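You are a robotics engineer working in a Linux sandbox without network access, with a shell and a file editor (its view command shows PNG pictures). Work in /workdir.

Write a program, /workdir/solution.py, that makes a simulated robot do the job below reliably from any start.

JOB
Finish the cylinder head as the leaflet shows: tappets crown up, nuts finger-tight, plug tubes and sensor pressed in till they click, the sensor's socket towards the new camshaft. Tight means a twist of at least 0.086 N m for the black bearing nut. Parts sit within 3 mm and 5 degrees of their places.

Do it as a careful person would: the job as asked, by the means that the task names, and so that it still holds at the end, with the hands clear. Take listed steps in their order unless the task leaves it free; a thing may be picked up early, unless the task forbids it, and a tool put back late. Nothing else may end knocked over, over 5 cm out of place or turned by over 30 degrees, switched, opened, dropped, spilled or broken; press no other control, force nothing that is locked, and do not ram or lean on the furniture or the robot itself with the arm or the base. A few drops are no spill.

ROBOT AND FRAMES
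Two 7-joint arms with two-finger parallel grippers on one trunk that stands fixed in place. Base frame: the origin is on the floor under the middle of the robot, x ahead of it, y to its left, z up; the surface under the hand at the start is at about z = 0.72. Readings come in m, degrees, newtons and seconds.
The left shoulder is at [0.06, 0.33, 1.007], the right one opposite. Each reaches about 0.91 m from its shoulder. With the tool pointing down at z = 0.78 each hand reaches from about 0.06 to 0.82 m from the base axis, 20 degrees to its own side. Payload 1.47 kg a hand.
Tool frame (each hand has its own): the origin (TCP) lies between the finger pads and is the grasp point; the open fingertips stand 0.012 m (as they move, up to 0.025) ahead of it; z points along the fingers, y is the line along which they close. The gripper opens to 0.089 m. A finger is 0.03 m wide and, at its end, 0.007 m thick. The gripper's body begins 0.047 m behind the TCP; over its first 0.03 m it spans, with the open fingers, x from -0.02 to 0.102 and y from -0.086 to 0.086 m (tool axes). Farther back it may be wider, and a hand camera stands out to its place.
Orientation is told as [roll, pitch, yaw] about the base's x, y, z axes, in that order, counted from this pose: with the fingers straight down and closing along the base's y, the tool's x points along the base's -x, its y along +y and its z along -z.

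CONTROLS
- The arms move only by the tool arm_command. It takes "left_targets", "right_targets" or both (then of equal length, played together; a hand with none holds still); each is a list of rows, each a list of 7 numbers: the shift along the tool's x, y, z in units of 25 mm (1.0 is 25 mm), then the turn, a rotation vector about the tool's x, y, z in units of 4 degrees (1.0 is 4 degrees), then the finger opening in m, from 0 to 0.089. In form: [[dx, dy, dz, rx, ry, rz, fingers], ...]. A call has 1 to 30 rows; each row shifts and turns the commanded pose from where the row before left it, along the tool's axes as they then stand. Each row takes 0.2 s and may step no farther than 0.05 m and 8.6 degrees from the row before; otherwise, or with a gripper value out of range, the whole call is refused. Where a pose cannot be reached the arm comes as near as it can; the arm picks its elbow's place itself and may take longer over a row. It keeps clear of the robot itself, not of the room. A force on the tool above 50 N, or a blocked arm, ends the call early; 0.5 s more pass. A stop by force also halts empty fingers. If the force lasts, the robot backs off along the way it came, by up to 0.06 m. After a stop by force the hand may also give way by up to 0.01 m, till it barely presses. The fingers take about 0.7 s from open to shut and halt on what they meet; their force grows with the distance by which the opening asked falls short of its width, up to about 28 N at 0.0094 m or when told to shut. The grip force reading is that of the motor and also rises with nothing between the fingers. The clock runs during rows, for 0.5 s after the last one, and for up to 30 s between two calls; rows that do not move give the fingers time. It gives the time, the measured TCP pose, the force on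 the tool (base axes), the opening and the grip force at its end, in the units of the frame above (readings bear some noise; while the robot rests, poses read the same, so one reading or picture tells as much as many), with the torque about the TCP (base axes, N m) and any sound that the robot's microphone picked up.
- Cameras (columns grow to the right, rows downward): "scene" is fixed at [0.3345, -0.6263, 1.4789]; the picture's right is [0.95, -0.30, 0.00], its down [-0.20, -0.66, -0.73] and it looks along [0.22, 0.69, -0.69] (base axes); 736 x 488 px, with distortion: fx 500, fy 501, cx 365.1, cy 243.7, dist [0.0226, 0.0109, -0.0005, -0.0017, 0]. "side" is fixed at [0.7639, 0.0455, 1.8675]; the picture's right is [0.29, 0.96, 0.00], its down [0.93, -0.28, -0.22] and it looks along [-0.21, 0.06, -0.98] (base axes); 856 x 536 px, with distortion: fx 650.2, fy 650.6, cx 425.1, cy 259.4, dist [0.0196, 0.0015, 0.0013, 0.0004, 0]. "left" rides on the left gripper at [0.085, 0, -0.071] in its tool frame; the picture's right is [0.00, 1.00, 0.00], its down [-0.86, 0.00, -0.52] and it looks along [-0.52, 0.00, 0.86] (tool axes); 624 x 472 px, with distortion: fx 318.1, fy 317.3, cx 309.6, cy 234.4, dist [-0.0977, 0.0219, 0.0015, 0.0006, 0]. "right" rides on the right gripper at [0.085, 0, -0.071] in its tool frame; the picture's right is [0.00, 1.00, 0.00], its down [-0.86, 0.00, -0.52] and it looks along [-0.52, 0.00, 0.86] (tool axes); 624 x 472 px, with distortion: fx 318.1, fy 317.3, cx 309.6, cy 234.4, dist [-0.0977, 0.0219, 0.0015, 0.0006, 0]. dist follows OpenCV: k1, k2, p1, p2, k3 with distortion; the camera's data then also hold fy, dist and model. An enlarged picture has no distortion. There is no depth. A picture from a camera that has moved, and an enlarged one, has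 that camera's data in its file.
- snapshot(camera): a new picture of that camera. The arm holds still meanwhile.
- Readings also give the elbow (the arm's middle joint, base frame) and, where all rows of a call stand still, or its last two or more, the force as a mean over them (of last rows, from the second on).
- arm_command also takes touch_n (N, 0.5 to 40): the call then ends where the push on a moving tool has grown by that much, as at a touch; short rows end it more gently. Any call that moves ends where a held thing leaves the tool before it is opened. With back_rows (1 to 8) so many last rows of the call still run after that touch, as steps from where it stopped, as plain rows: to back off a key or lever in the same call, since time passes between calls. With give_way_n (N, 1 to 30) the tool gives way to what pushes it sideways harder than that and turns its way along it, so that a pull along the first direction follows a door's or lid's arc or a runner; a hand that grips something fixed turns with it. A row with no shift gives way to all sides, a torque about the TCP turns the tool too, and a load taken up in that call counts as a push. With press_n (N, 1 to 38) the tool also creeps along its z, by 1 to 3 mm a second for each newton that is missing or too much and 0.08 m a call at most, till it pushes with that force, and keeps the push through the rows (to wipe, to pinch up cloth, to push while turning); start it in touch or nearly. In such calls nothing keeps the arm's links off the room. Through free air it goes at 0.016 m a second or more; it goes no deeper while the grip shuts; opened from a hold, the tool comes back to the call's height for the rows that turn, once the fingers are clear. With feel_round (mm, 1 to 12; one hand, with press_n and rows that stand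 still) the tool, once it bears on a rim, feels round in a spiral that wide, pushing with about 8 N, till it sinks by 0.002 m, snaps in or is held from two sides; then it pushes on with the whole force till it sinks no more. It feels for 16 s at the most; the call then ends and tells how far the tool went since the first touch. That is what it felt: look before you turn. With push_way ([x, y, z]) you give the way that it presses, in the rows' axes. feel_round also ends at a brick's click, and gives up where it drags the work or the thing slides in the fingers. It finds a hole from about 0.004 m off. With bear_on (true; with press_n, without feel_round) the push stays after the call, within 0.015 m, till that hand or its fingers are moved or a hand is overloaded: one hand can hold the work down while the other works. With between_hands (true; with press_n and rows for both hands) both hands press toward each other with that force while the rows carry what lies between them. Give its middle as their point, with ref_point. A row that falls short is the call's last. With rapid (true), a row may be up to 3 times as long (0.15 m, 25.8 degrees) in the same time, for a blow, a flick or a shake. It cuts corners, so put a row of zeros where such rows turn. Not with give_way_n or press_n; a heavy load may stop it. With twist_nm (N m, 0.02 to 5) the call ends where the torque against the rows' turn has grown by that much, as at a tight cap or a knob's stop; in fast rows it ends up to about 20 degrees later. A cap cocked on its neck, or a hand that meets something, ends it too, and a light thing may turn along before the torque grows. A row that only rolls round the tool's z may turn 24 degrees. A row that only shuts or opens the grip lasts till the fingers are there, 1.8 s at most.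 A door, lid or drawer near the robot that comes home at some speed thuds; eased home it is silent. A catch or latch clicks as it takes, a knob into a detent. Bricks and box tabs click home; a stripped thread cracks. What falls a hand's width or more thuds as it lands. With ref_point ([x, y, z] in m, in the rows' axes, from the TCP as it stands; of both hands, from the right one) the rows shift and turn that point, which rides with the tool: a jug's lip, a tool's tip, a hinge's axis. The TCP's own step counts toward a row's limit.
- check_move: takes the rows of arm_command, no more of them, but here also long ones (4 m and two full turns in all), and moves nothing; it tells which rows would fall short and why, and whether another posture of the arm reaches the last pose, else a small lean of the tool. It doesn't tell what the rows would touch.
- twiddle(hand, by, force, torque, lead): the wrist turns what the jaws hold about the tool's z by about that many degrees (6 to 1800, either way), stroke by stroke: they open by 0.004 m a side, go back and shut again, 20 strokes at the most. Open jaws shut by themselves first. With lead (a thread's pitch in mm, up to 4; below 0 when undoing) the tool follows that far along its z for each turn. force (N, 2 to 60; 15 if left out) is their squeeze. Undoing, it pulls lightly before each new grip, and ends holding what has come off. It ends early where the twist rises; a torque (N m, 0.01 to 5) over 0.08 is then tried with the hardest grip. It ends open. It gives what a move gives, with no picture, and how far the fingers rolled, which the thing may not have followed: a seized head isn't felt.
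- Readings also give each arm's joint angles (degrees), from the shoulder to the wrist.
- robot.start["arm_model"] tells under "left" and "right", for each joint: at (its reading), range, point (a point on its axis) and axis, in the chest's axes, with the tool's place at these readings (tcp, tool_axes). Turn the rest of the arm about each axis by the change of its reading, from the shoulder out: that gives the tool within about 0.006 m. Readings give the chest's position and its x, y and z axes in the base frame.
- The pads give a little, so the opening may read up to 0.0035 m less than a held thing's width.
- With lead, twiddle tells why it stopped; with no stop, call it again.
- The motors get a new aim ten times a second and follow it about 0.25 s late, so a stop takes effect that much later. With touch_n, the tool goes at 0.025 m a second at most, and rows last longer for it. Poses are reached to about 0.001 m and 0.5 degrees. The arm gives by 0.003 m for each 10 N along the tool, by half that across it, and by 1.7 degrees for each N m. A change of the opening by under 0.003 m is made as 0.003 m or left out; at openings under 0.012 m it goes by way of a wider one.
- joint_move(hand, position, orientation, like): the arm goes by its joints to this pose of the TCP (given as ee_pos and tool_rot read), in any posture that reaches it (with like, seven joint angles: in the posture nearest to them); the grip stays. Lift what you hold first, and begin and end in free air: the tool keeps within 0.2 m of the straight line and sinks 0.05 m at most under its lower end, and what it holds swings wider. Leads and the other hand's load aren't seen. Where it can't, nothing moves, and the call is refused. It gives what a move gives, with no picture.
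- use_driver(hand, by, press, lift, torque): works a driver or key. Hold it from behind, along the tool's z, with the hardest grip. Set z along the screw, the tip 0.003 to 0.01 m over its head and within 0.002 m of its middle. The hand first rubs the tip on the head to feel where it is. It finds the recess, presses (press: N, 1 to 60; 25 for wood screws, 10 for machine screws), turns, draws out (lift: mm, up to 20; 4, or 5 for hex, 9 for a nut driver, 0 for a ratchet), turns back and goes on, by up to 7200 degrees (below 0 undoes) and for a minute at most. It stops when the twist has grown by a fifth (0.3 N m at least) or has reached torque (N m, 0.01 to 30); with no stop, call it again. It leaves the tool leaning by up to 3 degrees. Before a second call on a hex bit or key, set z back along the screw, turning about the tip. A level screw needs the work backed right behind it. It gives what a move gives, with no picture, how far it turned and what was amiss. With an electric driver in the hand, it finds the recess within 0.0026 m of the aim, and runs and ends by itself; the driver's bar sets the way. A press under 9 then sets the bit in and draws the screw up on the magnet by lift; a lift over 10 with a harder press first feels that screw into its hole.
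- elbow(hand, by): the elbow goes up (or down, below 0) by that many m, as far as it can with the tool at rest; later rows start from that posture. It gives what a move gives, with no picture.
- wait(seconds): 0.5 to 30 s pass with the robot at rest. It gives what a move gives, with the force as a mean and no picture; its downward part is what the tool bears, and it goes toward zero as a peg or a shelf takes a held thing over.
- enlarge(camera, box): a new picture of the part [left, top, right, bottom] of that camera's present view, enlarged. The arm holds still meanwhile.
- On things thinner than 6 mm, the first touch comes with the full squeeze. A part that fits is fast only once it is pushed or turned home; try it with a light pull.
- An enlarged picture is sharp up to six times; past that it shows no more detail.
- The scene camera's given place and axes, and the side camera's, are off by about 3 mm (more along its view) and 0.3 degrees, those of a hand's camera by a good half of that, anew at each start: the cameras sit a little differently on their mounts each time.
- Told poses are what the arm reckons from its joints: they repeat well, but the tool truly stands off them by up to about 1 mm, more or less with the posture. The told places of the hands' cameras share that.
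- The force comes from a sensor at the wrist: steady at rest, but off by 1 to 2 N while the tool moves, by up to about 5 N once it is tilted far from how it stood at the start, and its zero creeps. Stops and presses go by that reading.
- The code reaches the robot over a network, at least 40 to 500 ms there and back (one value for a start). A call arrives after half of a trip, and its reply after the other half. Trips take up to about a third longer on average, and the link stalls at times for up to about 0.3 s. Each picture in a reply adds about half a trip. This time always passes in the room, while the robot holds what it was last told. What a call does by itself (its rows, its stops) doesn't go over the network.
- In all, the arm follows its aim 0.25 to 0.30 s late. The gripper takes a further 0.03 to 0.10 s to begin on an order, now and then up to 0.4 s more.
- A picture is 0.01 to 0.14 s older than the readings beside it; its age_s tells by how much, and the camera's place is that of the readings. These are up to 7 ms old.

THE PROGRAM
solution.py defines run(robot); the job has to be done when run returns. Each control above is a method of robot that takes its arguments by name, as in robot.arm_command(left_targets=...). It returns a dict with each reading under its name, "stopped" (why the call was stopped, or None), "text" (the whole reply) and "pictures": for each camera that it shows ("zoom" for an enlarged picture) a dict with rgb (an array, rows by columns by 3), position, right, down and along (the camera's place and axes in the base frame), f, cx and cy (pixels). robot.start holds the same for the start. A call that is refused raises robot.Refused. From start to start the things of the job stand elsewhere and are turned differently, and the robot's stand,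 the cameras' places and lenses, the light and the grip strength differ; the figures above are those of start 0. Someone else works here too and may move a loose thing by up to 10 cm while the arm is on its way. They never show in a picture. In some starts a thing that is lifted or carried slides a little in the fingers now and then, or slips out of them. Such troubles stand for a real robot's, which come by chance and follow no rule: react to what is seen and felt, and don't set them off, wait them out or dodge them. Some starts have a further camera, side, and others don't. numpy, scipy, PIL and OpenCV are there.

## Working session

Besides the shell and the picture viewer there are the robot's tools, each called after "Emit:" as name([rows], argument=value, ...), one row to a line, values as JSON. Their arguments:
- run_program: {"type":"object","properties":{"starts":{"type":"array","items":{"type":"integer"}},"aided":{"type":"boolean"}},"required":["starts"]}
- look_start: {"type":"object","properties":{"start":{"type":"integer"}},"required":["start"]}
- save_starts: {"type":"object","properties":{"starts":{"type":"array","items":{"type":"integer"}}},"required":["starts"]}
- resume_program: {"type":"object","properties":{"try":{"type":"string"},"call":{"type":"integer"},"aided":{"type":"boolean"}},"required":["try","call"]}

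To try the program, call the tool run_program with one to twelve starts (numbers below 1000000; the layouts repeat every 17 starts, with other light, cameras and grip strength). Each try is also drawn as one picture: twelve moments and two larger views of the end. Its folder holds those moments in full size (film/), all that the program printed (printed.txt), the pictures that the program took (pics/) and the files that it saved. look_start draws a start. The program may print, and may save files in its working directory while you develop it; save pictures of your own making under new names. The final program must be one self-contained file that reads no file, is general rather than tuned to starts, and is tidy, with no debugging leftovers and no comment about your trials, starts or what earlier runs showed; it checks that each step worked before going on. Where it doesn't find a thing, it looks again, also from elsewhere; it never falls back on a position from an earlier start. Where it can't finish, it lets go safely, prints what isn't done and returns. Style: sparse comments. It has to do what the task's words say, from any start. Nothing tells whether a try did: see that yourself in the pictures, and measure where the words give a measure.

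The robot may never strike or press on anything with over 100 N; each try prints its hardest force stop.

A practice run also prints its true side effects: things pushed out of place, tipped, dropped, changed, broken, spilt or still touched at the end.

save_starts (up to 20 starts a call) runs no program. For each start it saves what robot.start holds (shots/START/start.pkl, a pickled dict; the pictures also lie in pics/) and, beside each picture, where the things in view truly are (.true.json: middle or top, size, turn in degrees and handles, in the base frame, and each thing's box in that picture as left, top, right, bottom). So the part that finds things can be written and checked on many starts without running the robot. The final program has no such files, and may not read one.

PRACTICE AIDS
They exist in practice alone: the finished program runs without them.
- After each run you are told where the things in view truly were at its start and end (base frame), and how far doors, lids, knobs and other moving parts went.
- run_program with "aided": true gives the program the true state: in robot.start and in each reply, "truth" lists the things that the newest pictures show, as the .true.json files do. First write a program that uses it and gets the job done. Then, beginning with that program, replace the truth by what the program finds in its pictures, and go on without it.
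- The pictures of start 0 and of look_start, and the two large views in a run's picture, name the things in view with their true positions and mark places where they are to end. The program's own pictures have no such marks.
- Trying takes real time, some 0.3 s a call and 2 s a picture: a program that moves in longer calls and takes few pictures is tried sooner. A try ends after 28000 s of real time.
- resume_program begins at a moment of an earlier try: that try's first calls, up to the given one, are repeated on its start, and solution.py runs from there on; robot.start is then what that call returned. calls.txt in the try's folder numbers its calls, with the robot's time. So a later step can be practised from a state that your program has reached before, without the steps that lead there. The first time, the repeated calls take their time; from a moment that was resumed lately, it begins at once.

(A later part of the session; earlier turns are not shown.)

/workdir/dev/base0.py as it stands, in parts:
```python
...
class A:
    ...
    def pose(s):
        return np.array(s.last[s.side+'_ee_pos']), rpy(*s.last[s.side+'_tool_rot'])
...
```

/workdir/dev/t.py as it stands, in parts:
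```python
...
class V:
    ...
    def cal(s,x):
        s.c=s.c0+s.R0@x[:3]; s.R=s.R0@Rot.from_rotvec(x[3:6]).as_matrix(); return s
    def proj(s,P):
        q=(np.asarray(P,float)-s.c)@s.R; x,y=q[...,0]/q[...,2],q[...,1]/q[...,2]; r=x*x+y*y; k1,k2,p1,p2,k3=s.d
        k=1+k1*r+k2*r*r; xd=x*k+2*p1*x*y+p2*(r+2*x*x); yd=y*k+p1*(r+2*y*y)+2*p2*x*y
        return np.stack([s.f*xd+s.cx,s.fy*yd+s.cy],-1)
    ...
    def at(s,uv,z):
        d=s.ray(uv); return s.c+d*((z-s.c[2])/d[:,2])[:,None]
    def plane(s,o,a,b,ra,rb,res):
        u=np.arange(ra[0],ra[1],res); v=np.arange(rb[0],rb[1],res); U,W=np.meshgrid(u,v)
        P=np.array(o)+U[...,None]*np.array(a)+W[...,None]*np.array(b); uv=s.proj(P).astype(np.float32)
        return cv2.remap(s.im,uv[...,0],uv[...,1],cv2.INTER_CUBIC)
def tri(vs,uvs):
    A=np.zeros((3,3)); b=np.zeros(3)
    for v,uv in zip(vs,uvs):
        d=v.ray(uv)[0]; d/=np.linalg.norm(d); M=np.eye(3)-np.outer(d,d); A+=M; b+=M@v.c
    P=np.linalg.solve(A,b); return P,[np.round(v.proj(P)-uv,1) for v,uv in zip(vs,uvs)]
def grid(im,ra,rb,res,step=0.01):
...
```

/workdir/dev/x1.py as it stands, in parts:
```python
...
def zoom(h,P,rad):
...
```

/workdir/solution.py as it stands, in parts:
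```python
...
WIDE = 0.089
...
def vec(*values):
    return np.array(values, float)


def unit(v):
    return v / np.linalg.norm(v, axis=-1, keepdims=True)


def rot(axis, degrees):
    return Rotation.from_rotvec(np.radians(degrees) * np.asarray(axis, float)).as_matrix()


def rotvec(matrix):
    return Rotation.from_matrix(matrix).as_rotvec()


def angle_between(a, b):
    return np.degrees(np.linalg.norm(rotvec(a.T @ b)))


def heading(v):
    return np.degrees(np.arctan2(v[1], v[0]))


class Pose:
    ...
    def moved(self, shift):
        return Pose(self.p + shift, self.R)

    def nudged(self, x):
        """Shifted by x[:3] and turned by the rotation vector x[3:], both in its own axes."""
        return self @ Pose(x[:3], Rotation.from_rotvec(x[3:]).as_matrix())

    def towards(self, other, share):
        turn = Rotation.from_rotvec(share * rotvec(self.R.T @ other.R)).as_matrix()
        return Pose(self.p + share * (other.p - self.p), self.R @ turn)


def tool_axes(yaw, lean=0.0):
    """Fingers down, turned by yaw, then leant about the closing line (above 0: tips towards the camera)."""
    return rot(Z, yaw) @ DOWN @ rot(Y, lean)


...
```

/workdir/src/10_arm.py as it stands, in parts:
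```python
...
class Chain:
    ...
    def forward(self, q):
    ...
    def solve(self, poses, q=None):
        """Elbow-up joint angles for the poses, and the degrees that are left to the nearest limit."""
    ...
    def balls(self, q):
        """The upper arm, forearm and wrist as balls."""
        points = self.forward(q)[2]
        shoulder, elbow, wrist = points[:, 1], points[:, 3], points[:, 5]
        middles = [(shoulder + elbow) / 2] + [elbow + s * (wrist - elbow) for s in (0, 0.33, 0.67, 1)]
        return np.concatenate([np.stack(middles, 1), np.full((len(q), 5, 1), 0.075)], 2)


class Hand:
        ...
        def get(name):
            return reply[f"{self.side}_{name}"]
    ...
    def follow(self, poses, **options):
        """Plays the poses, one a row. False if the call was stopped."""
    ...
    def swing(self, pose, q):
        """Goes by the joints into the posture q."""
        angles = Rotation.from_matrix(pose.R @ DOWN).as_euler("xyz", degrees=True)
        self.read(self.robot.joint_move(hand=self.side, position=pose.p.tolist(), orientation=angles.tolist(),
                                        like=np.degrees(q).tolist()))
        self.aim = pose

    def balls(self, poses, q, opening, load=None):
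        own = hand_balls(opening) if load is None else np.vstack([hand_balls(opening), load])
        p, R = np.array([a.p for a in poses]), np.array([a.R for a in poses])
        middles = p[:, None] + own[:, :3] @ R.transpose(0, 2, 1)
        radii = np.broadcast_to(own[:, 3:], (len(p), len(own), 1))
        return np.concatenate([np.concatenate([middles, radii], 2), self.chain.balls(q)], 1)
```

View /workdir/v/a.png

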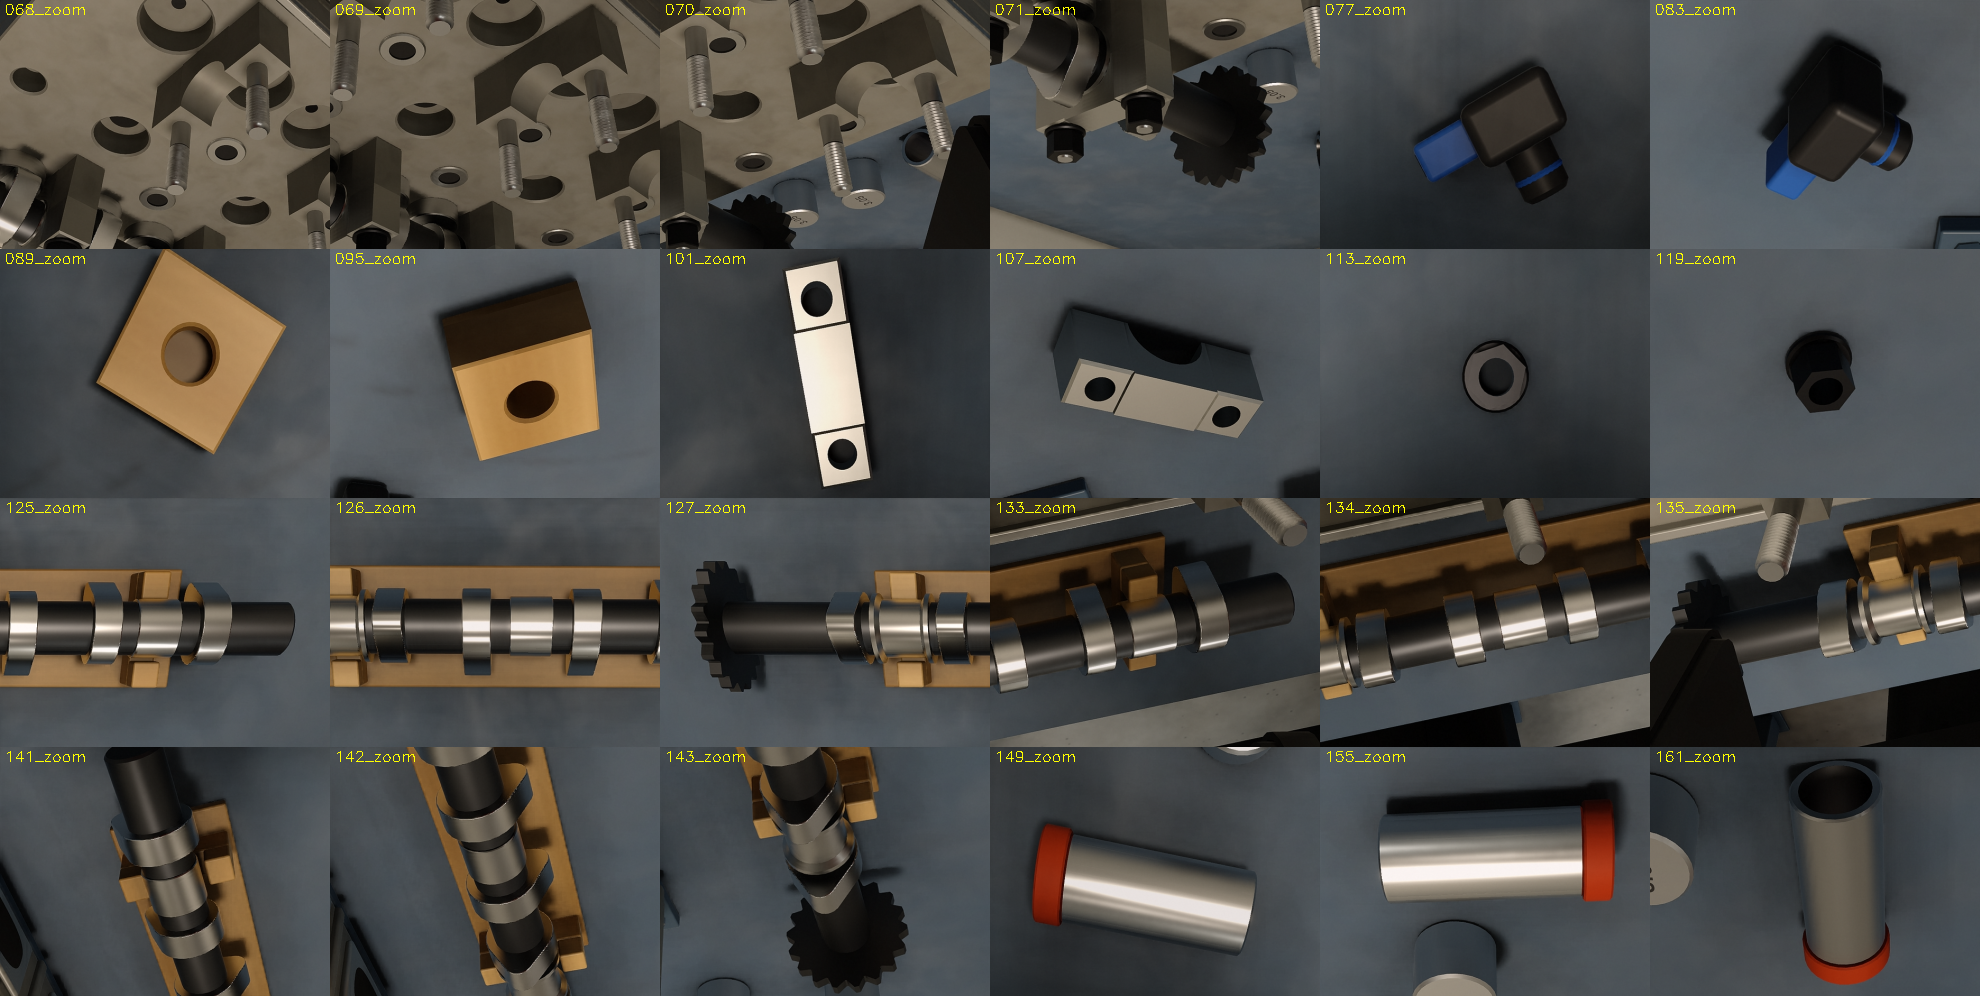

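```bash
cd /workdir/dev; cat >> t.py <<'E'
def circ_fit(v,c,r,win=0.0012,pol=0,its=3,arc=None,u=(1,0,0),w=(0,1,0),n=90,fixr=False):
    g=cv2.GaussianBlur(cv2.cvtColor(v.im,cv2.COLOR_BGR2GRAY).astype(np.float32),(0,0),0.8); c=np.array(c,float); u=np.array(u,float); w=np.array(w,float)
    th=np.linspace(0,2*np.pi,n,endpoint=False) if arc is None else np.radians(np.linspace(*arc,n)); D=np.cos(th)[:,None]*u+np.sin(th)[:,None]*w
    for it in range(its):
        rr=r+np.linspace(-win,win,61); uv=v.proj(c+D[:,None]*rr[None,:,None]).astype(np.float32)
        ok=(uv[...,0].min(1)>1)&(uv[...,1].min(1)>1)&(uv[...,0].max(1)<g.shape[1]-2)&(uv[...,1].max(1)<g.shape[0]-2)
        if ok.sum()<n*0.8: return None
        G=np.gradient(cv2.GaussianBlur(cv2.remap(g,uv[...,0],uv[...,1],cv2.INTER_CUBIC),(7,1),1.5),axis=1); G=np.abs(G) if pol==0 else G*pol
        e=rr[G.argmax(1)][ok]; A=np.c_[np.cos(th),np.sin(th),np.ones(n)][ok]
        s=least_squares(lambda x:A@x-e,[0,0,r],loss='cauchy',f_scale=0.00007,x_scale=1e-3).x; c=c+s[0]*u+s[1]*w; r=s[2]; q=np.mean(np.abs(A@s-e)<0.00015); win=max(0.0005,win*0.6)
    return c,r,q
E
cat > cal2.py <<'E'
from t import *
vs=[V(f) for f in sorted(glob.glob('../runs/008_start5/pics/*zoom.png'))][:35]
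pts=np.array([[0.514+x,-0.1+y,0.7905] for x in (-0.026,0.026) for y in (-0.041,0.041,0.13)])
X=np.zeros(6)
for rnd in range(3):
    obs=[];rs=[];ro=[]
    for v in vs:
        v.cal(X)
        for k,p in enumerate(pts):
            f=circ_fit(v,p,0.0042,0.003 if rnd==0 else 0.001,1,its=4)
            if f and f[2]>0.85 and abs(f[1]-0.0042)<0.0005:
                obs.append((v,k,v.proj(f[0]))); rs.append(f[1]); g=circ_fit(v,f[0],0.008,0.0015,0)
                if g and g[2]>0.6: ro.append(g[1])
    def res(x):
        P=x[6:].reshape(-1,3); r=[]
        for v,k,uv in obs: v.cal(x[:6]); r.append((v.proj(P[k])-uv)/v.f*0.27*1000)
        return np.r_[np.ravel(r),x[:3]/0.002*0.1,x[3:6]/0.003*0.1,(P[:,2]-P[:,2].mean())*1e4]
    s=least_squares(res,np.r_[X,np.ravel(pts)],loss='soft_l1',f_scale=0.2,x_scale=0.001); X=s.x[:6]; pts=s.x[6:].reshape(-1,3)
print(len(obs),s.x[:3]*1000,np.degrees(s.x[3:6]),np.median(rs),np.median(ro)); print(np.round(pts*1000,2))
r=res(s.x); seen=set()
for i,(v,k,uv) in enumerate(obs):
    if tuple(v.c0) not in seen: seen.add(tuple(v.c0)); print(v.name,np.round(v.c0,2),np.round(r[2*i:2*i+2],2))
np.save('cal008.npy',X)
E
python3 cal2.py
```

```text
0 [0. 0. 0.] [0. 0. 0.] nan nan
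[[ 488.  -141.   790.5]
 [ 488.   -59.   790.5]
 [ 488.    30.   790.5]
 [ 540.  -141.   790.5]
 [ 540.   -59.   790.5]
 [ 540.    30.   790.5]]
numpy/_core/fromnumeric.py:3860: RuntimeWarning: Mean of empty slice.
  return _methods._mean(a, axis=axis, dtype=dtype,
numpy/_core/_methods.py:144: RuntimeWarning: invalid value encountered in scalar divide
  ret = ret.dtype.type(ret / rcount)
```

```bash
cd /workdir/dev; cat > g2.py <<'E'
from t import *
vs=[V(f) for f in sorted(glob.glob('../runs/008_start5/pics/*zoom.png'))]
print([(v.name[:3],np.round(v.c,2).tolist()) for v in vs[:35:5]])
a=((-0.28,0.08),(0.42,0.62),0.0005)
cv2.imwrite('../v/a.png',np.hstack([grid(v.plane([0,0,0.79],[0,1,0],[1,0,0],*a),*a,0.02) for v in (vs[0],vs[5])]))
E
python3 g2.py
```

```text
[('007', [0.52, -0.1, 1.02]), ('017', [0.35, -0.1, 1.16]), ('027', [0.33, -0.1, 1.02]), ('037', [0.68, -0.1, 1.03]), ('047', [0.52, -0.28, 1.01]), ('057', [0.52, 0.06, 1.03]), ('067', [0.32, -0.29, 0.99])]
```

View /workdir/v/a.png

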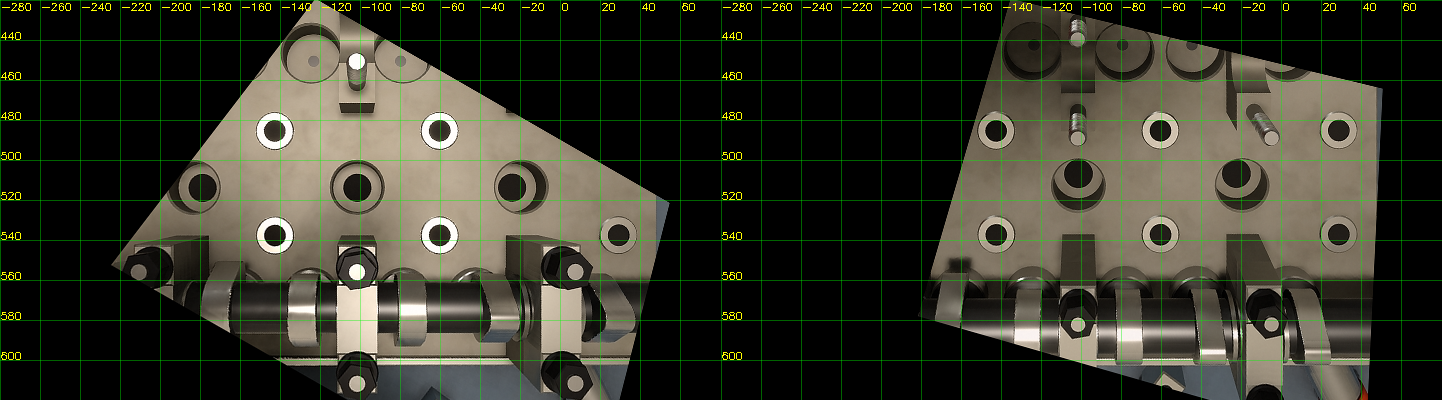

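```bash
cd /workdir/dev; sed -i 's/0.514+x,-0.1+y/0.511+x,-0.102+y/; s/0\.0042/0.0052/g; s/0.003 if rnd==0/0.002 if rnd==0/; s/circ_fit(v,f\[0\],0.008,/circ_fit(v,f[0],0.009,/' cal2.py; python3 cal2.py 2>&1 | tail -16
```

```text
73 [-0.77663346  0.70099492 -0.80768367] [-0.16749091 -0.00366421  0.06588909] 0.005409167031393775 0.00887955758395773
[[ 485.93 -143.72  792.41]
 [ 485.97  -61.76  792.41]
 [ 485.99   27.16  792.41]
 [ 537.93 -143.72  792.41]
 [ 537.9   -61.77  792.41]
 [ 537.92   27.11  792.41]]
007_zoom [ 0.52 -0.1   1.02] [-0.06  0.02]
010_zoom [ 0.52 -0.1   1.02] [ 0.05 -0.06]
017_zoom [ 0.35 -0.1   1.16] [0.01 0.01]
027_zoom [ 0.33 -0.1   1.02] [0.05 0.03]
037_zoom [ 0.68 -0.1   1.03] [-0.17 -0.06]
047_zoom [ 0.52 -0.28  1.01] [ 0.16 -0.38]
057_zoom [0.52 0.06 1.03] [-0.14 -0.  ]
067_zoom [ 0.32 -0.29  0.99] [-0.13 -0.04]
```

```bash
cd /workdir/dev; cat > g3.py <<'E'
from t import *
X=np.load('cal008.npy'); vs=[V(f).cal(X) for f in sorted(glob.glob('../runs/008_start5/pics/*zoom.png'))]
H=np.array([0.51194,-0.10274,0])
def multi(name,c,r,zs,views=vs[:35],win=0.0015,pol=0,rad=0.0006):
    best=None
    for z in zs:
        o=[]
        for v in views:
            f=circ_fit(v,H+[c[0],c[1],z],r,win,pol)
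            if f and f[2]>0.55 and abs(f[1]-r)<rad: o.append((v,v.proj(f[0]),f[1]))
        if len(o)>=3 and (best is None or len(o)>len(best)): best=o
    if not best: print(name,'none'); return
    s=least_squares(lambda P:np.ravel([(v.proj(P)-uv)/v.f*270 for v,uv,_ in best]),H+[c[0],c[1],zs[0]],loss='cauchy',f_scale=0.15,x_scale=1e-3)
    print(name,len(best),np.round((s.x-H)*1000,2),'r',np.round(np.percentile([b[2]*1000 for b in best],[25,50,75]),2),'res',np.round(np.median(np.abs(s.fun)),2))
if __name__=='__main__':
  for y in (-0.082,0,0.082):
    multi('well',(0,y),0.0135,[0.791],rad=0.0012)
    for x in (-0.078,-0.04): multi('stud',(x,y),0.0035,np.arange(0.85,0.872,0.003),win=0.0025,rad=0.001)
    for dy in (-0.023,0.023): multi('bore',(-0.06,y+dy),0.015,[0.791],win=0.0025,rad=0.0012)
  multi('sens',(0,-0.126),0.0075,[0.791],win=0.004,rad=0.002)
  ims=[]
  a=((-0.15,0.01),(-0.1,0.02),0.00025)
  for i in (1,6,11): ims.append(grid(vs[i].plane(H+[0,0,0.791],[0,1,0],[1,0,0],*a),*a,0.01))
  a=((-0.1,0.06),(-0.89,-0.77),0.00025); im2=[]
  for i,y in ((21,-0.09),(31,-0.09),(29,0.09)): 
      a=((-0.1,0.06) if i!=29 else (-0.04,0.12),(-0.89,-0.77),0.00025); im2.append(grid(vs[i].plane(H+[0,y,0],[1,0,0],[0,0,-1],*a),*a,0.01)[:480,:640])
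  cv2.imwrite('../v/a.png',np.vstack([np.hstack([i[:480,:640] for i in ims]),np.hstack(im2)]))
E
python3 g3.py 2>&1 | tail -22
```

```text
well 5 [  1.79 -81.9  790.21] r [12.68 12.69 12.71] res 0.09
stud none
stud none
bore none
bore none
well 7 [1.9900e+00 1.5000e-01 7.9022e+02] r [12.65 12.74 13.13] res 0.06
stud none
stud none
bore none
bore none
well 14 [  1.84  82.28 790.35] r [12.69 12.98 13.71] res 0.1
stud none
stud none
bore none
bore none
sens 4 [   1.63 -129.83  790.3 ] r [6.8  6.81 6.89] res 0.06
```

View /workdir/v/a.png

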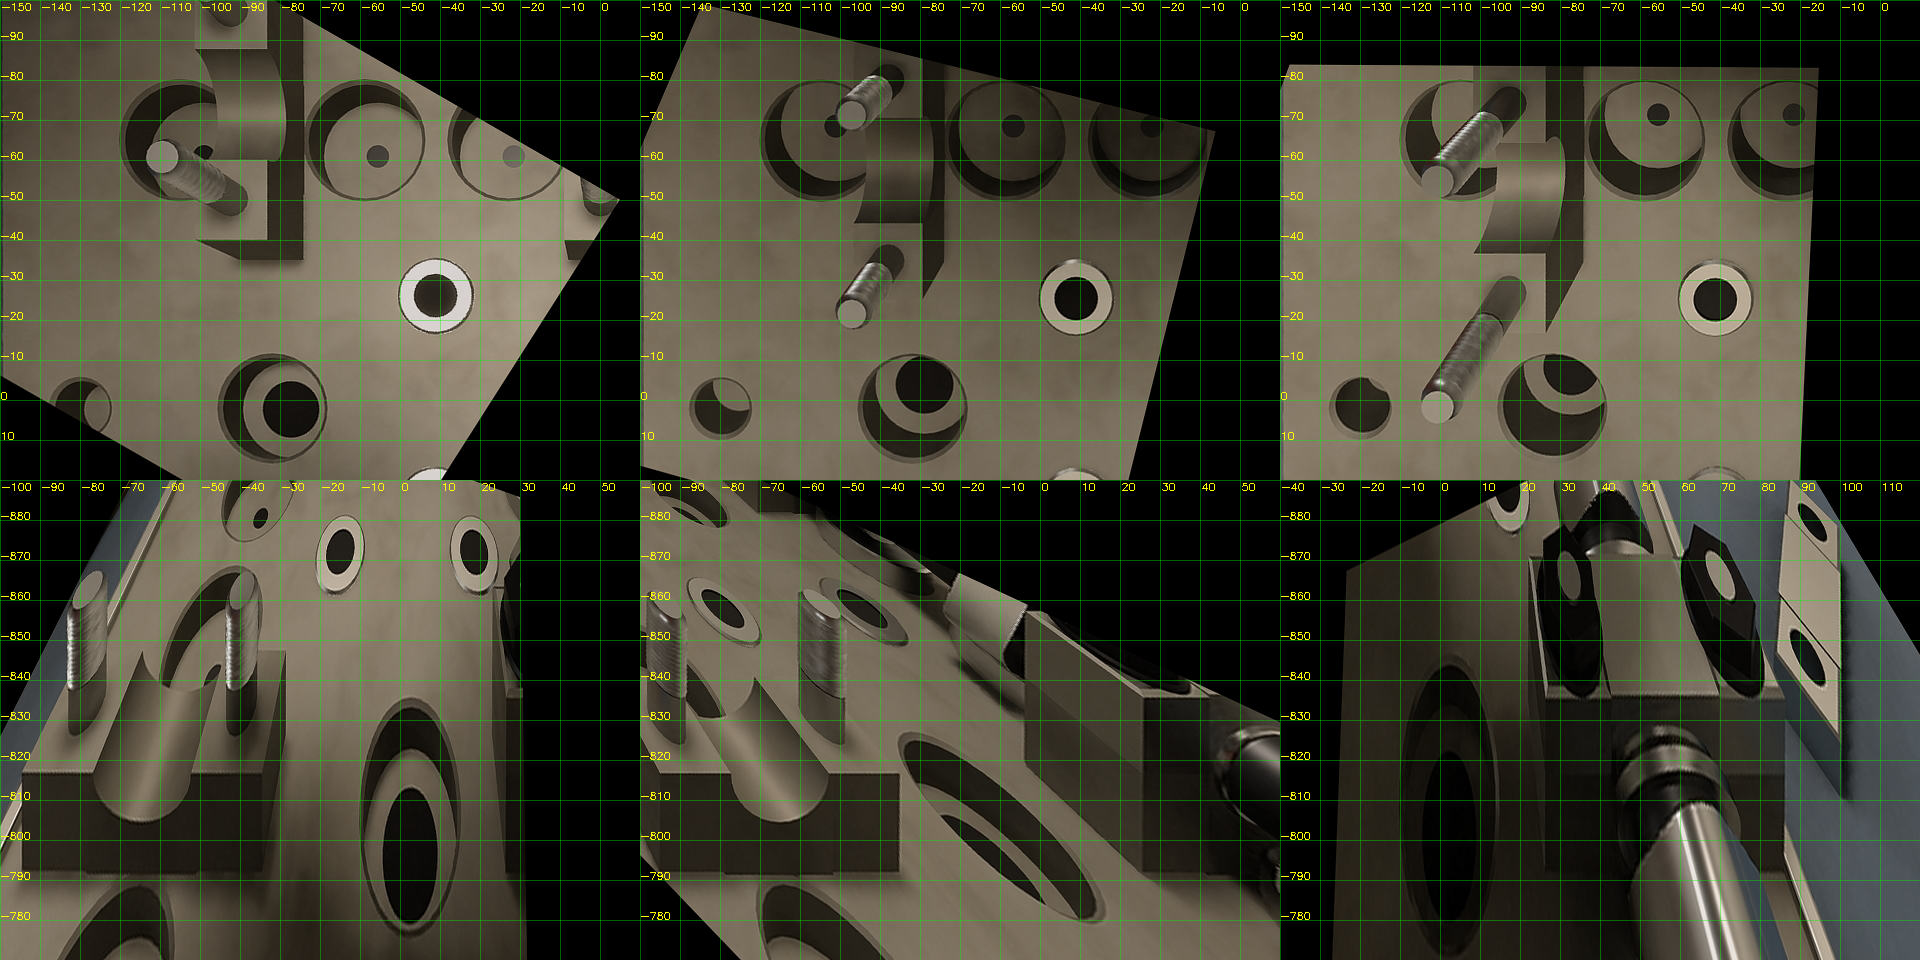

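```bash
cd /workdir/dev; cat > g4.py <<'E'
from g3 import *
import g3
for y in (-0.082,0,0.082):
    for x in (-0.0865,-0.0425): multi('stud',(x,y),0.003,np.arange(0.853,0.862,0.002),win=0.0015,rad=0.001)
    for dy in (-0.023,0.023): multi('bore',(-0.0645,y+dy),0.0146,[0.7905],win=0.0012,rad=0.0012)
multi('valve',(-0.0645,-0.059),0.003,np.arange(0.77,0.785,0.002),win=0.001,rad=0.001)
multi('plug',(0.002,0),0.0075,np.arange(0.765,0.785,0.002),win=0.0015,rad=0.001)
for x in (0.038,0.082): multi('exstud',(x,0),0.0035,np.arange(0.845,0.86,0.002),win=0.003,rad=0.001)
print([(i,v.name[:3],np.round(v.c,2).tolist()) for i,v in enumerate(vs) if i>=35 and i<43])
def br(im): return (255*(im/255.)**0.6).astype(np.uint8)
n={v.name[:3]:v for v in vs}; ims=[]
def ortho(k,P,z,r,res): 
    a=((-r,r),(-r,r),res); return grid(br(n[k].plane([P[0],P[1],z],[1,0,0],[0,-1,0],*a)),*a,0.005)[:480,:480]
ims=[ortho('077',(0.64,-0.32),0.742,0.03,0.000125),ortho('089',(0.575,-0.375),0.742,0.03,0.000125),ortho('101',(0.373,-0.32),0.738,0.036,0.00015),ortho('113',(0.437,-0.439),0.731,0.012,0.00005)]
a=((-0.16,0.16),(-0.03,0.03),0.32/1920); acc=np.zeros((360,1920,3),np.uint8)
for k,(l,r) in (('125',(0,660)),('126',(660,1260)),('127',(1260,1920))): acc[:,l:r]=br(n[k].plane([0.327,-0.089,0.748],[0,1,0],[1,0,0],*a))[:360,l:r]
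cv2.imwrite('../v/a.png',np.vstack([np.hstack(ims),grid(acc,*a,0.01)]))
E
python3 g4.py 2>&1 | tail -22
```

```text
stud none
stud none
bore none
bore 9 [-64.87 -59.1  790.35] r [14.31 14.38 14.56] res 0.09
stud 4 [-8.5970e+01 -4.0000e-02  8.4882e+02] r [2.92 2.93 2.95] res 0.04
stud 3 [-4.2110e+01  8.0000e-02  8.5492e+02] r [2.91 2.91 3.06] res 0.03
bore 8 [-64.55 -23.03 790.36] r [14.47 14.59 15.06] res 0.1
bore 5 [-64.93  22.94 790.11] r [14.25 14.35 14.41] res 0.06
stud none
stud none
bore 9 [-64.88  59.02 790.35] r [14.27 14.31 14.37] res 0.07
bore 3 [-64.8  105.28 789.81] r [14.39 14.58 14.92] res 0.06
valve 10 [-65.03 -59.02 777.55] r [2.94 2.96 2.97] res 0.11
plug 9 [2.0300e+00 3.0000e-02 7.7774e+02] r [7.43 7.44 7.46] res 0.05
exstud 4 [ 3.5240e+01 -7.0000e-02  8.4846e+02] r [3.01 3.02 3.02] res 0.04
exstud none
[(35, '077', [0.65, -0.32, 0.99]), (36, '083', [0.64, -0.51, 0.92]), (37, '089', [0.58, -0.38, 0.99]), (38, '095', [0.58, -0.56, 0.92]), (39, '101', [0.38, -0.32, 0.99]), (40, '107', [0.37, -0.5, 0.92]), (41, '113', [0.44, -0.44, 0.99]), (42, '119', [0.44, -0.62, 0.91])]
```

View /workdir/v/a.png

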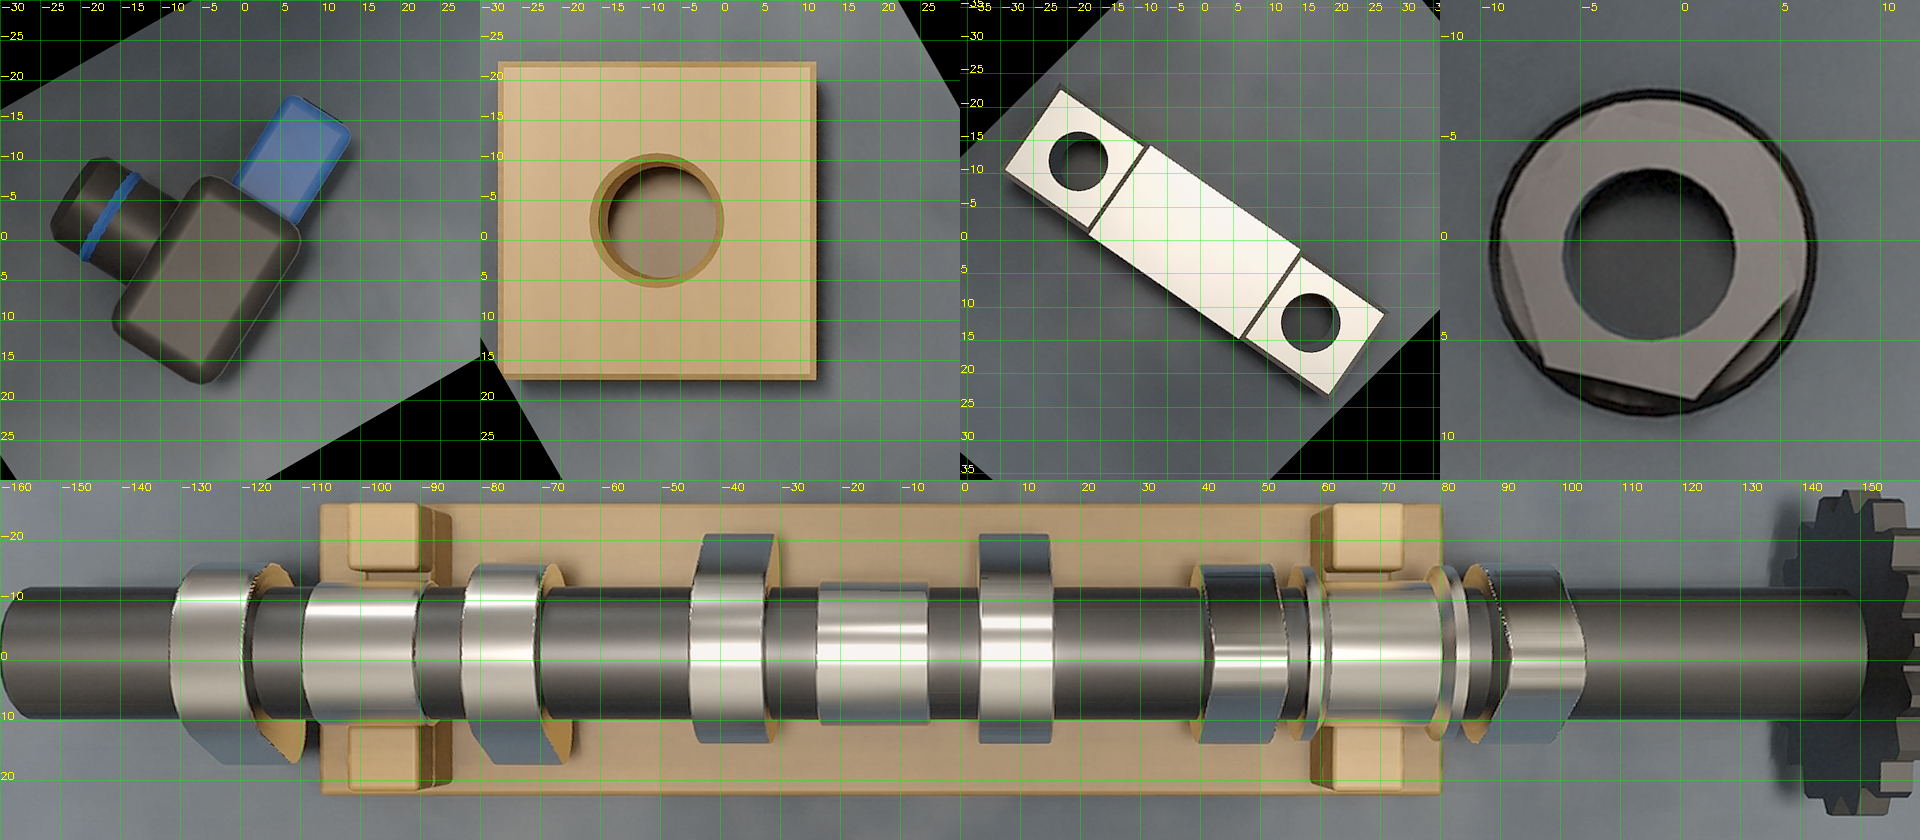

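```bash
cd /workdir
cat > src/20_room.py <<'E'


# ---------------------------------------------------------------- keeping clear

def box(low, high, frame=Pose()):
    low, high = np.array(low, float), np.array(high, float)
    return frame @ Pose((low + high) / 2), (high - low) / 2


def clearance(balls, boxes):
    """For each set of balls, the smallest gap to any of the boxes."""
    gaps = np.full(len(balls), 1.0)
    low, high = balls[..., :3].min((0, 1)), balls[..., :3].max((0, 1))
    for frame, half in boxes:
        extent = np.abs(frame.R) @ half + 0.12
        if np.all(frame.p + extent > low) and np.all(frame.p - extent < high):
            d = np.abs((balls[..., :3] - frame.p) @ frame.R) - half
            outside = np.sqrt((np.maximum(d, 0) ** 2).sum(2)) + np.minimum(d.max(2), 0)
            gaps = np.minimum(gaps, (outside - balls[..., 3]).min(1))
    return gaps


def between(a, b, step=0.02):
    n = int(np.ceil(max(np.linalg.norm(b.p - a.p) / step, angle_between(a.R, b.R) / 6)))
    return [a.towards(b, s) for s in np.linspace(0, 1, n + 1)[1:]]


def sweep(chain, q0, q1):
    """Rows that take the arm through its joints from one posture to another, easing in and out."""
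    fine = q0 + np.linspace(0, 1, 120)[:, None] * (q1 - q0)
    p, R = chain.forward(fine)[:2]
    turns = np.degrees(np.linalg.norm(rotvec(R[:-1].transpose(0, 2, 1) @ R[1:]), axis=1))
    cost = np.r_[0, np.cumsum(np.maximum(np.linalg.norm(np.diff(p, axis=0), axis=1) / 0.04, turns / 7.5))]
    marks = np.linspace(0, cost[-1], int(np.ceil(cost[-1])) + 1)
    marks = np.unique(np.r_[marks[1:], marks[min(1, len(marks) - 1)] / 3, max(0, cost[-1] - 0.3)])
    q = q0 + np.interp(marks, cost, np.linspace(0, 1, 120))[:, None] * (q1 - q0)
    return [Pose(*pose) for pose in zip(*chain.forward(q)[:2])], q


def plan_route(hand, goal, boxes):
    """Up, across and down to the goal, as low as keeps clear; None if there is no such way."""
    chain, begin = hand.chain, hand.aim
    ends, slack = chain.solve([begin, goal])
    if slack[1] < 0:
        return None
    if abs(ends[0, 6] - hand.q[6]) > 4:
        ends[0, 6] += 2 * np.pi * np.sign(hand.q[6] - ends[0, 6])
    room = clearance(hand.balls([begin, goal], ends, hand.opening, hand.load), boxes)

    def raised(pose, height, inwards):
        pull = unit((chain.shoulder - pose.p) * [1, 1, 0]) * inwards
        return pose.moved(Z * max(0, height - pose.p[2]) + pull)

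    for height, inwards in itertools.product(np.arange(0.78, 1.25, 0.04), (0, 0.05, -0.05)):
        first, last = raised(begin, height, inwards), raised(goal, height, inwards)
        rise, fall = between(begin, first, 0.03) or [begin], [last] + between(last, goal, 0.03)
        q, slack = chain.solve(rise + fall, [ends[0]] * len(rise) + [ends[1]] * len(fall))
        q[:len(rise), 6] += 2 * np.pi * np.round((ends[0, 6] - q[:len(rise), 6]) / (2 * np.pi))
        if slack[:len(rise)].min() < -50 or slack[len(rise):].min() < -4 or np.ptp(q[len(rise):, 6]) > 2:
            continue
        across, q_across = sweep(chain, q[len(rise) - 1], q[len(rise)])
        poses = rise + across + fall[1:]
        q = np.vstack([q[:len(rise)], q_across, q[len(rise) + 1:]])
        away = np.array([[np.linalg.norm(a.p - e.p) + np.radians(angle_between(a.R, e.R)) * 0.1
                          for e in (begin, goal)] for a in poses])
        wanted = np.minimum(0.025, (np.minimum(room, 0.012) - 0.002 + 0.12 * np.maximum(0, away - 0.06)).min(1))
        if np.all(clearance(hand.balls(poses, q, hand.opening, hand.load), boxes) >= wanted):
            return poses
    return None
E
cat > src/30_view.py <<'E'


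# ---------------------------------------------------------------- cameras

LENS = Pose([0.085, 0, -0.071], np.array([[0, 1, 0], [-0.856, 0, -0.517], [-0.517, 0, 0.856]]).T)


class View:
    def __init__(self, picture, mount=np.zeros(6)):
        u, _, vt = np.linalg.svd(np.array([picture["right"], picture["down"], picture["along"]]).T)
        self.told = Pose(picture["position"], u @ vt)
        self.pose = self.told.nudged(mount)
        self.focal = vec(picture["f"], picture.get("fy", picture["f"]))
        self.centre = vec(picture["cx"], picture["cy"]) - 0.5
        self.bend = picture.get("dist", np.zeros(5))
        self.rgb = picture["rgb"]
        self.size = vec(*self.rgb.shape[1::-1])

    def project(self, points, pose=None):
        q = (pose or self.pose).inv @ points
        xy = q[..., :2] / np.maximum(q[..., 2:], 1e-3)
        r2 = np.minimum((xy ** 2).sum(-1, keepdims=True), 4)
        return xy * (1 + self.bend[0] * r2 + self.bend[1] * r2 ** 2) * self.focal + self.centre

    def shows(self, points, border=2):
        uv = self.project(points)
        return np.all((uv > border) & (uv < self.size - 1 - border), axis=-1)

    def onto(self, points, height):
        """Where the lines of sight through the points meet a level plane."""
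        rays = points - self.pose.p
        return self.pose.p + rays * (height - self.pose.p[2]) / rays[..., 2:]


def sample(image, uv):
    uv = uv.astype(np.float32)
    return cv2.remap(image, uv[..., 0], uv[..., 1], cv2.INTER_LINEAR, borderMode=cv2.BORDER_REPLICATE)


def enlarged(hand, points):
    """An enlarged picture from the hand's camera that takes in the points."""
    lens = View(hand.robot.start["pictures"][hand.side])
    uv = lens.project(points, hand.pose @ LENS)
    low, high = np.clip([uv.min(0), uv.max(0)], 0, lens.size)
    half = min(max(((high - low) / lens.size).max(), 1 / 6), 1) * lens.size / 2
    middle = np.clip((low + high) / 2, half, lens.size - half)
    reply = hand.robot.enlarge(camera=hand.side, box=np.r_[middle - half, middle + half].astype(int).tolist())
    return View(reply["pictures"]["zoom"], hand.mount)


def around(point, radius):
    return point + radius * np.vstack([np.eye(3), -np.eye(3)])
E
cat > dev/x2.py <<'E'
def lookpose(h,eye,target,boxes):
    d=unit(np.array(target)-eye); cands=[]
    for yaw in range(0,360,15):
        u=vec(-np.sin(np.radians(43)),0,np.cos(np.radians(43)))
        R=tool_axes(yaw); ax=np.cross(R@u,d); R=rot(unit(ax+1e-9),np.degrees(np.arccos(np.clip((R@u)@d,-1,1))))@R
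        cands.append(Pose(eye-R@LENS.p,R))
    q,sl=h.chain.solve(cands); gap=clearance(h.balls(cands,q,WIDE),boxes)
    cost=np.abs(np.array([heading(-c.R[:,0]) for c in cands])%360-180)/100+100*(sl<3)+100*(gap<0.03)
    i=np.argmin(cost); return cands[i] if cost[i]<50 else None
HEADS={0:(.615,.148),1:(.665,.098),2:(.665,-.052),3:(.515,.098),4:(.515,.098),5:(.515,-.102),6:(.515,-.102),7:(.515,.098),8:(.615,0),9:(.565,.048),10:(.615,.048),11:(.565,.048),12:(.515,.098),13:(.515,.048),14:(.515,.048),15:(.515,-.102),16:(.515,.048)}
E
cat > dev/build.sh <<'E'
#!/bin/bash
cd /workdir; cat src/*.py "$@" > solution.py
E
chmod +x dev/build.sh
cat > dev/g5.py <<'E'
from t import *
v=V('../shots/16/pics/000_side.png'); v2=V('../shots/16/pics/000_scene.png')
cv2.imwrite('../v/a.png',np.hstack([cv2.resize(v.im[20:200,440:730],None,fx=3,fy=3,interpolation=cv2.INTER_CUBIC),cv2.resize(v2.im[60:330,420:736],None,fx=2,fy=2,interpolation=cv2.INTER_CUBIC)]))
E
cd dev; python3 g5.py
```

```text
(no output)
```

View /workdir/v/a.png

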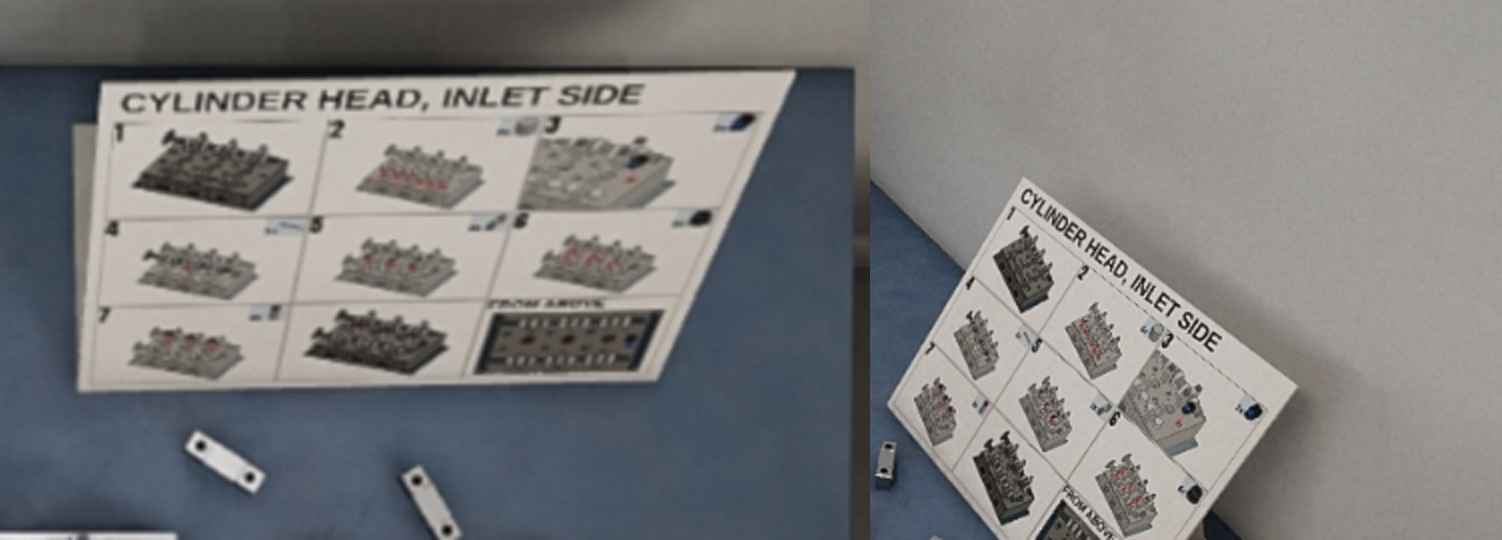

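```bash
cd /workdir/dev; python3 -c "
from t import *
v=V('../shots/16/pics/000_side.png'); w=V('../shots/16/pics/000_scene.png')
a=lambda x,y:np.array([440+x/3-.33,20+y/3-.33]); b=lambda x,y:np.array([420+x/2-.25,60+y/2-.25])
for n,p,q in (('TL',a(102,81),b(154,177)),('TR',a(796,71),b(428,386)),('BL',a(78,392),b(18,403))): print(n,tri([v,w],[p,q]))
print(v.at([a(657,380),a(78,392),a(73,124)],0.722))
import pickle
open('x3.py','w').write('POSES='+str([pickle.load(open(f'../shots/{s}/start.pkl','rb'))['left_ee_pos']+pickle.load(open(f'../shots/{s}/start.pkl','rb'))['right_ee_pos'] for s in range(17)])+'\n')
"
cat > x4.py <<'E'
def run(robot):
    L,R=Hand(robot,'left'),Hand(robot,'right')
    k=int(np.argmin(np.linalg.norm(np.array(POSES)-np.r_[L.pose.p,R.pose.p],axis=1))); H=Pose([*HEADS[k],0])
    boxes=[box([-.3,-.7,.6],[.5,.7,.72],H),box([-.11,-.16,.72],[.1,.17,.86],H),box([-.9,.66,0],[1,1,2],H),box([.44,-1,0],[1,1,2],H),box([.27,-.6,0],[.44,.2,1.05],H),box([.18,-.6,0],[.44,.2,0.9],H)]
    park={h:Pose([0.33,0.36*s,1.13],tool_axes(180)) for h,s in ((L,1),(R,-1))}
    for h in (R,L): h.swing(park[h],h.chain.solve([park[h]])[0][0])
    def go(h,g):
        r=plan_route(h,g,boxes)
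        if r is None: print('no route'); return
        h.follow(r+[g]); e=np.linalg.norm(h.pose.p-g.p)
        if e>0.003: print('miss',e,np.degrees(h.q).round())
    eye=vec(0.55,0,1.25); go(R,lookpose(R,eye,eye-Z,boxes)); enlarged(R,around(vec(0.57,0.02,0.79),0.22))
    for h,tiles in ((R,[(-.13,0),(.15,0),(.15,-.35),(-.13,-.35)]),(L,[(-.13,.35),(.15,.35)])):
        for x,y in tiles:
            c=H@[x,y,0.73]
            for pull in np.arange(0,0.3,0.03):
                eye=c+Z*0.49+unit((h.chain.shoulder-c)*[1,1,0])*pull
                g=lookpose(h,eye,c,boxes)
                if g is not None: break
            go(h,g); enlarged(h,c+np.array([[a*0.16,b*0.2,0] for a in (-1,1) for b in (-1,1)]))
        go(h,park[h])
E
./build.sh dev/x2.py dev/x3.py dev/x4.py
```

```text
TL (array([ 0.8619211 , -0.03325835,  0.97805456]), [array([-0.5,  1.1]), array([ 1. , -0.2])])
TR (array([ 0.86907274, -0.45482153,  0.9822424 ]), [array([ 0.1, -0.1]), array([-0.2,  0. ])])
BL (array([ 0.71007716, -0.03707917,  0.71833199]), [array([ 0.3, -0.7]), array([-0.7,  0.1])])
[[ 0.71689866 -0.45725573  0.722     ]
 [ 0.70814356 -0.03624847  0.722     ]
 [ 0.90168827 -0.03234546  0.722     ]]
```

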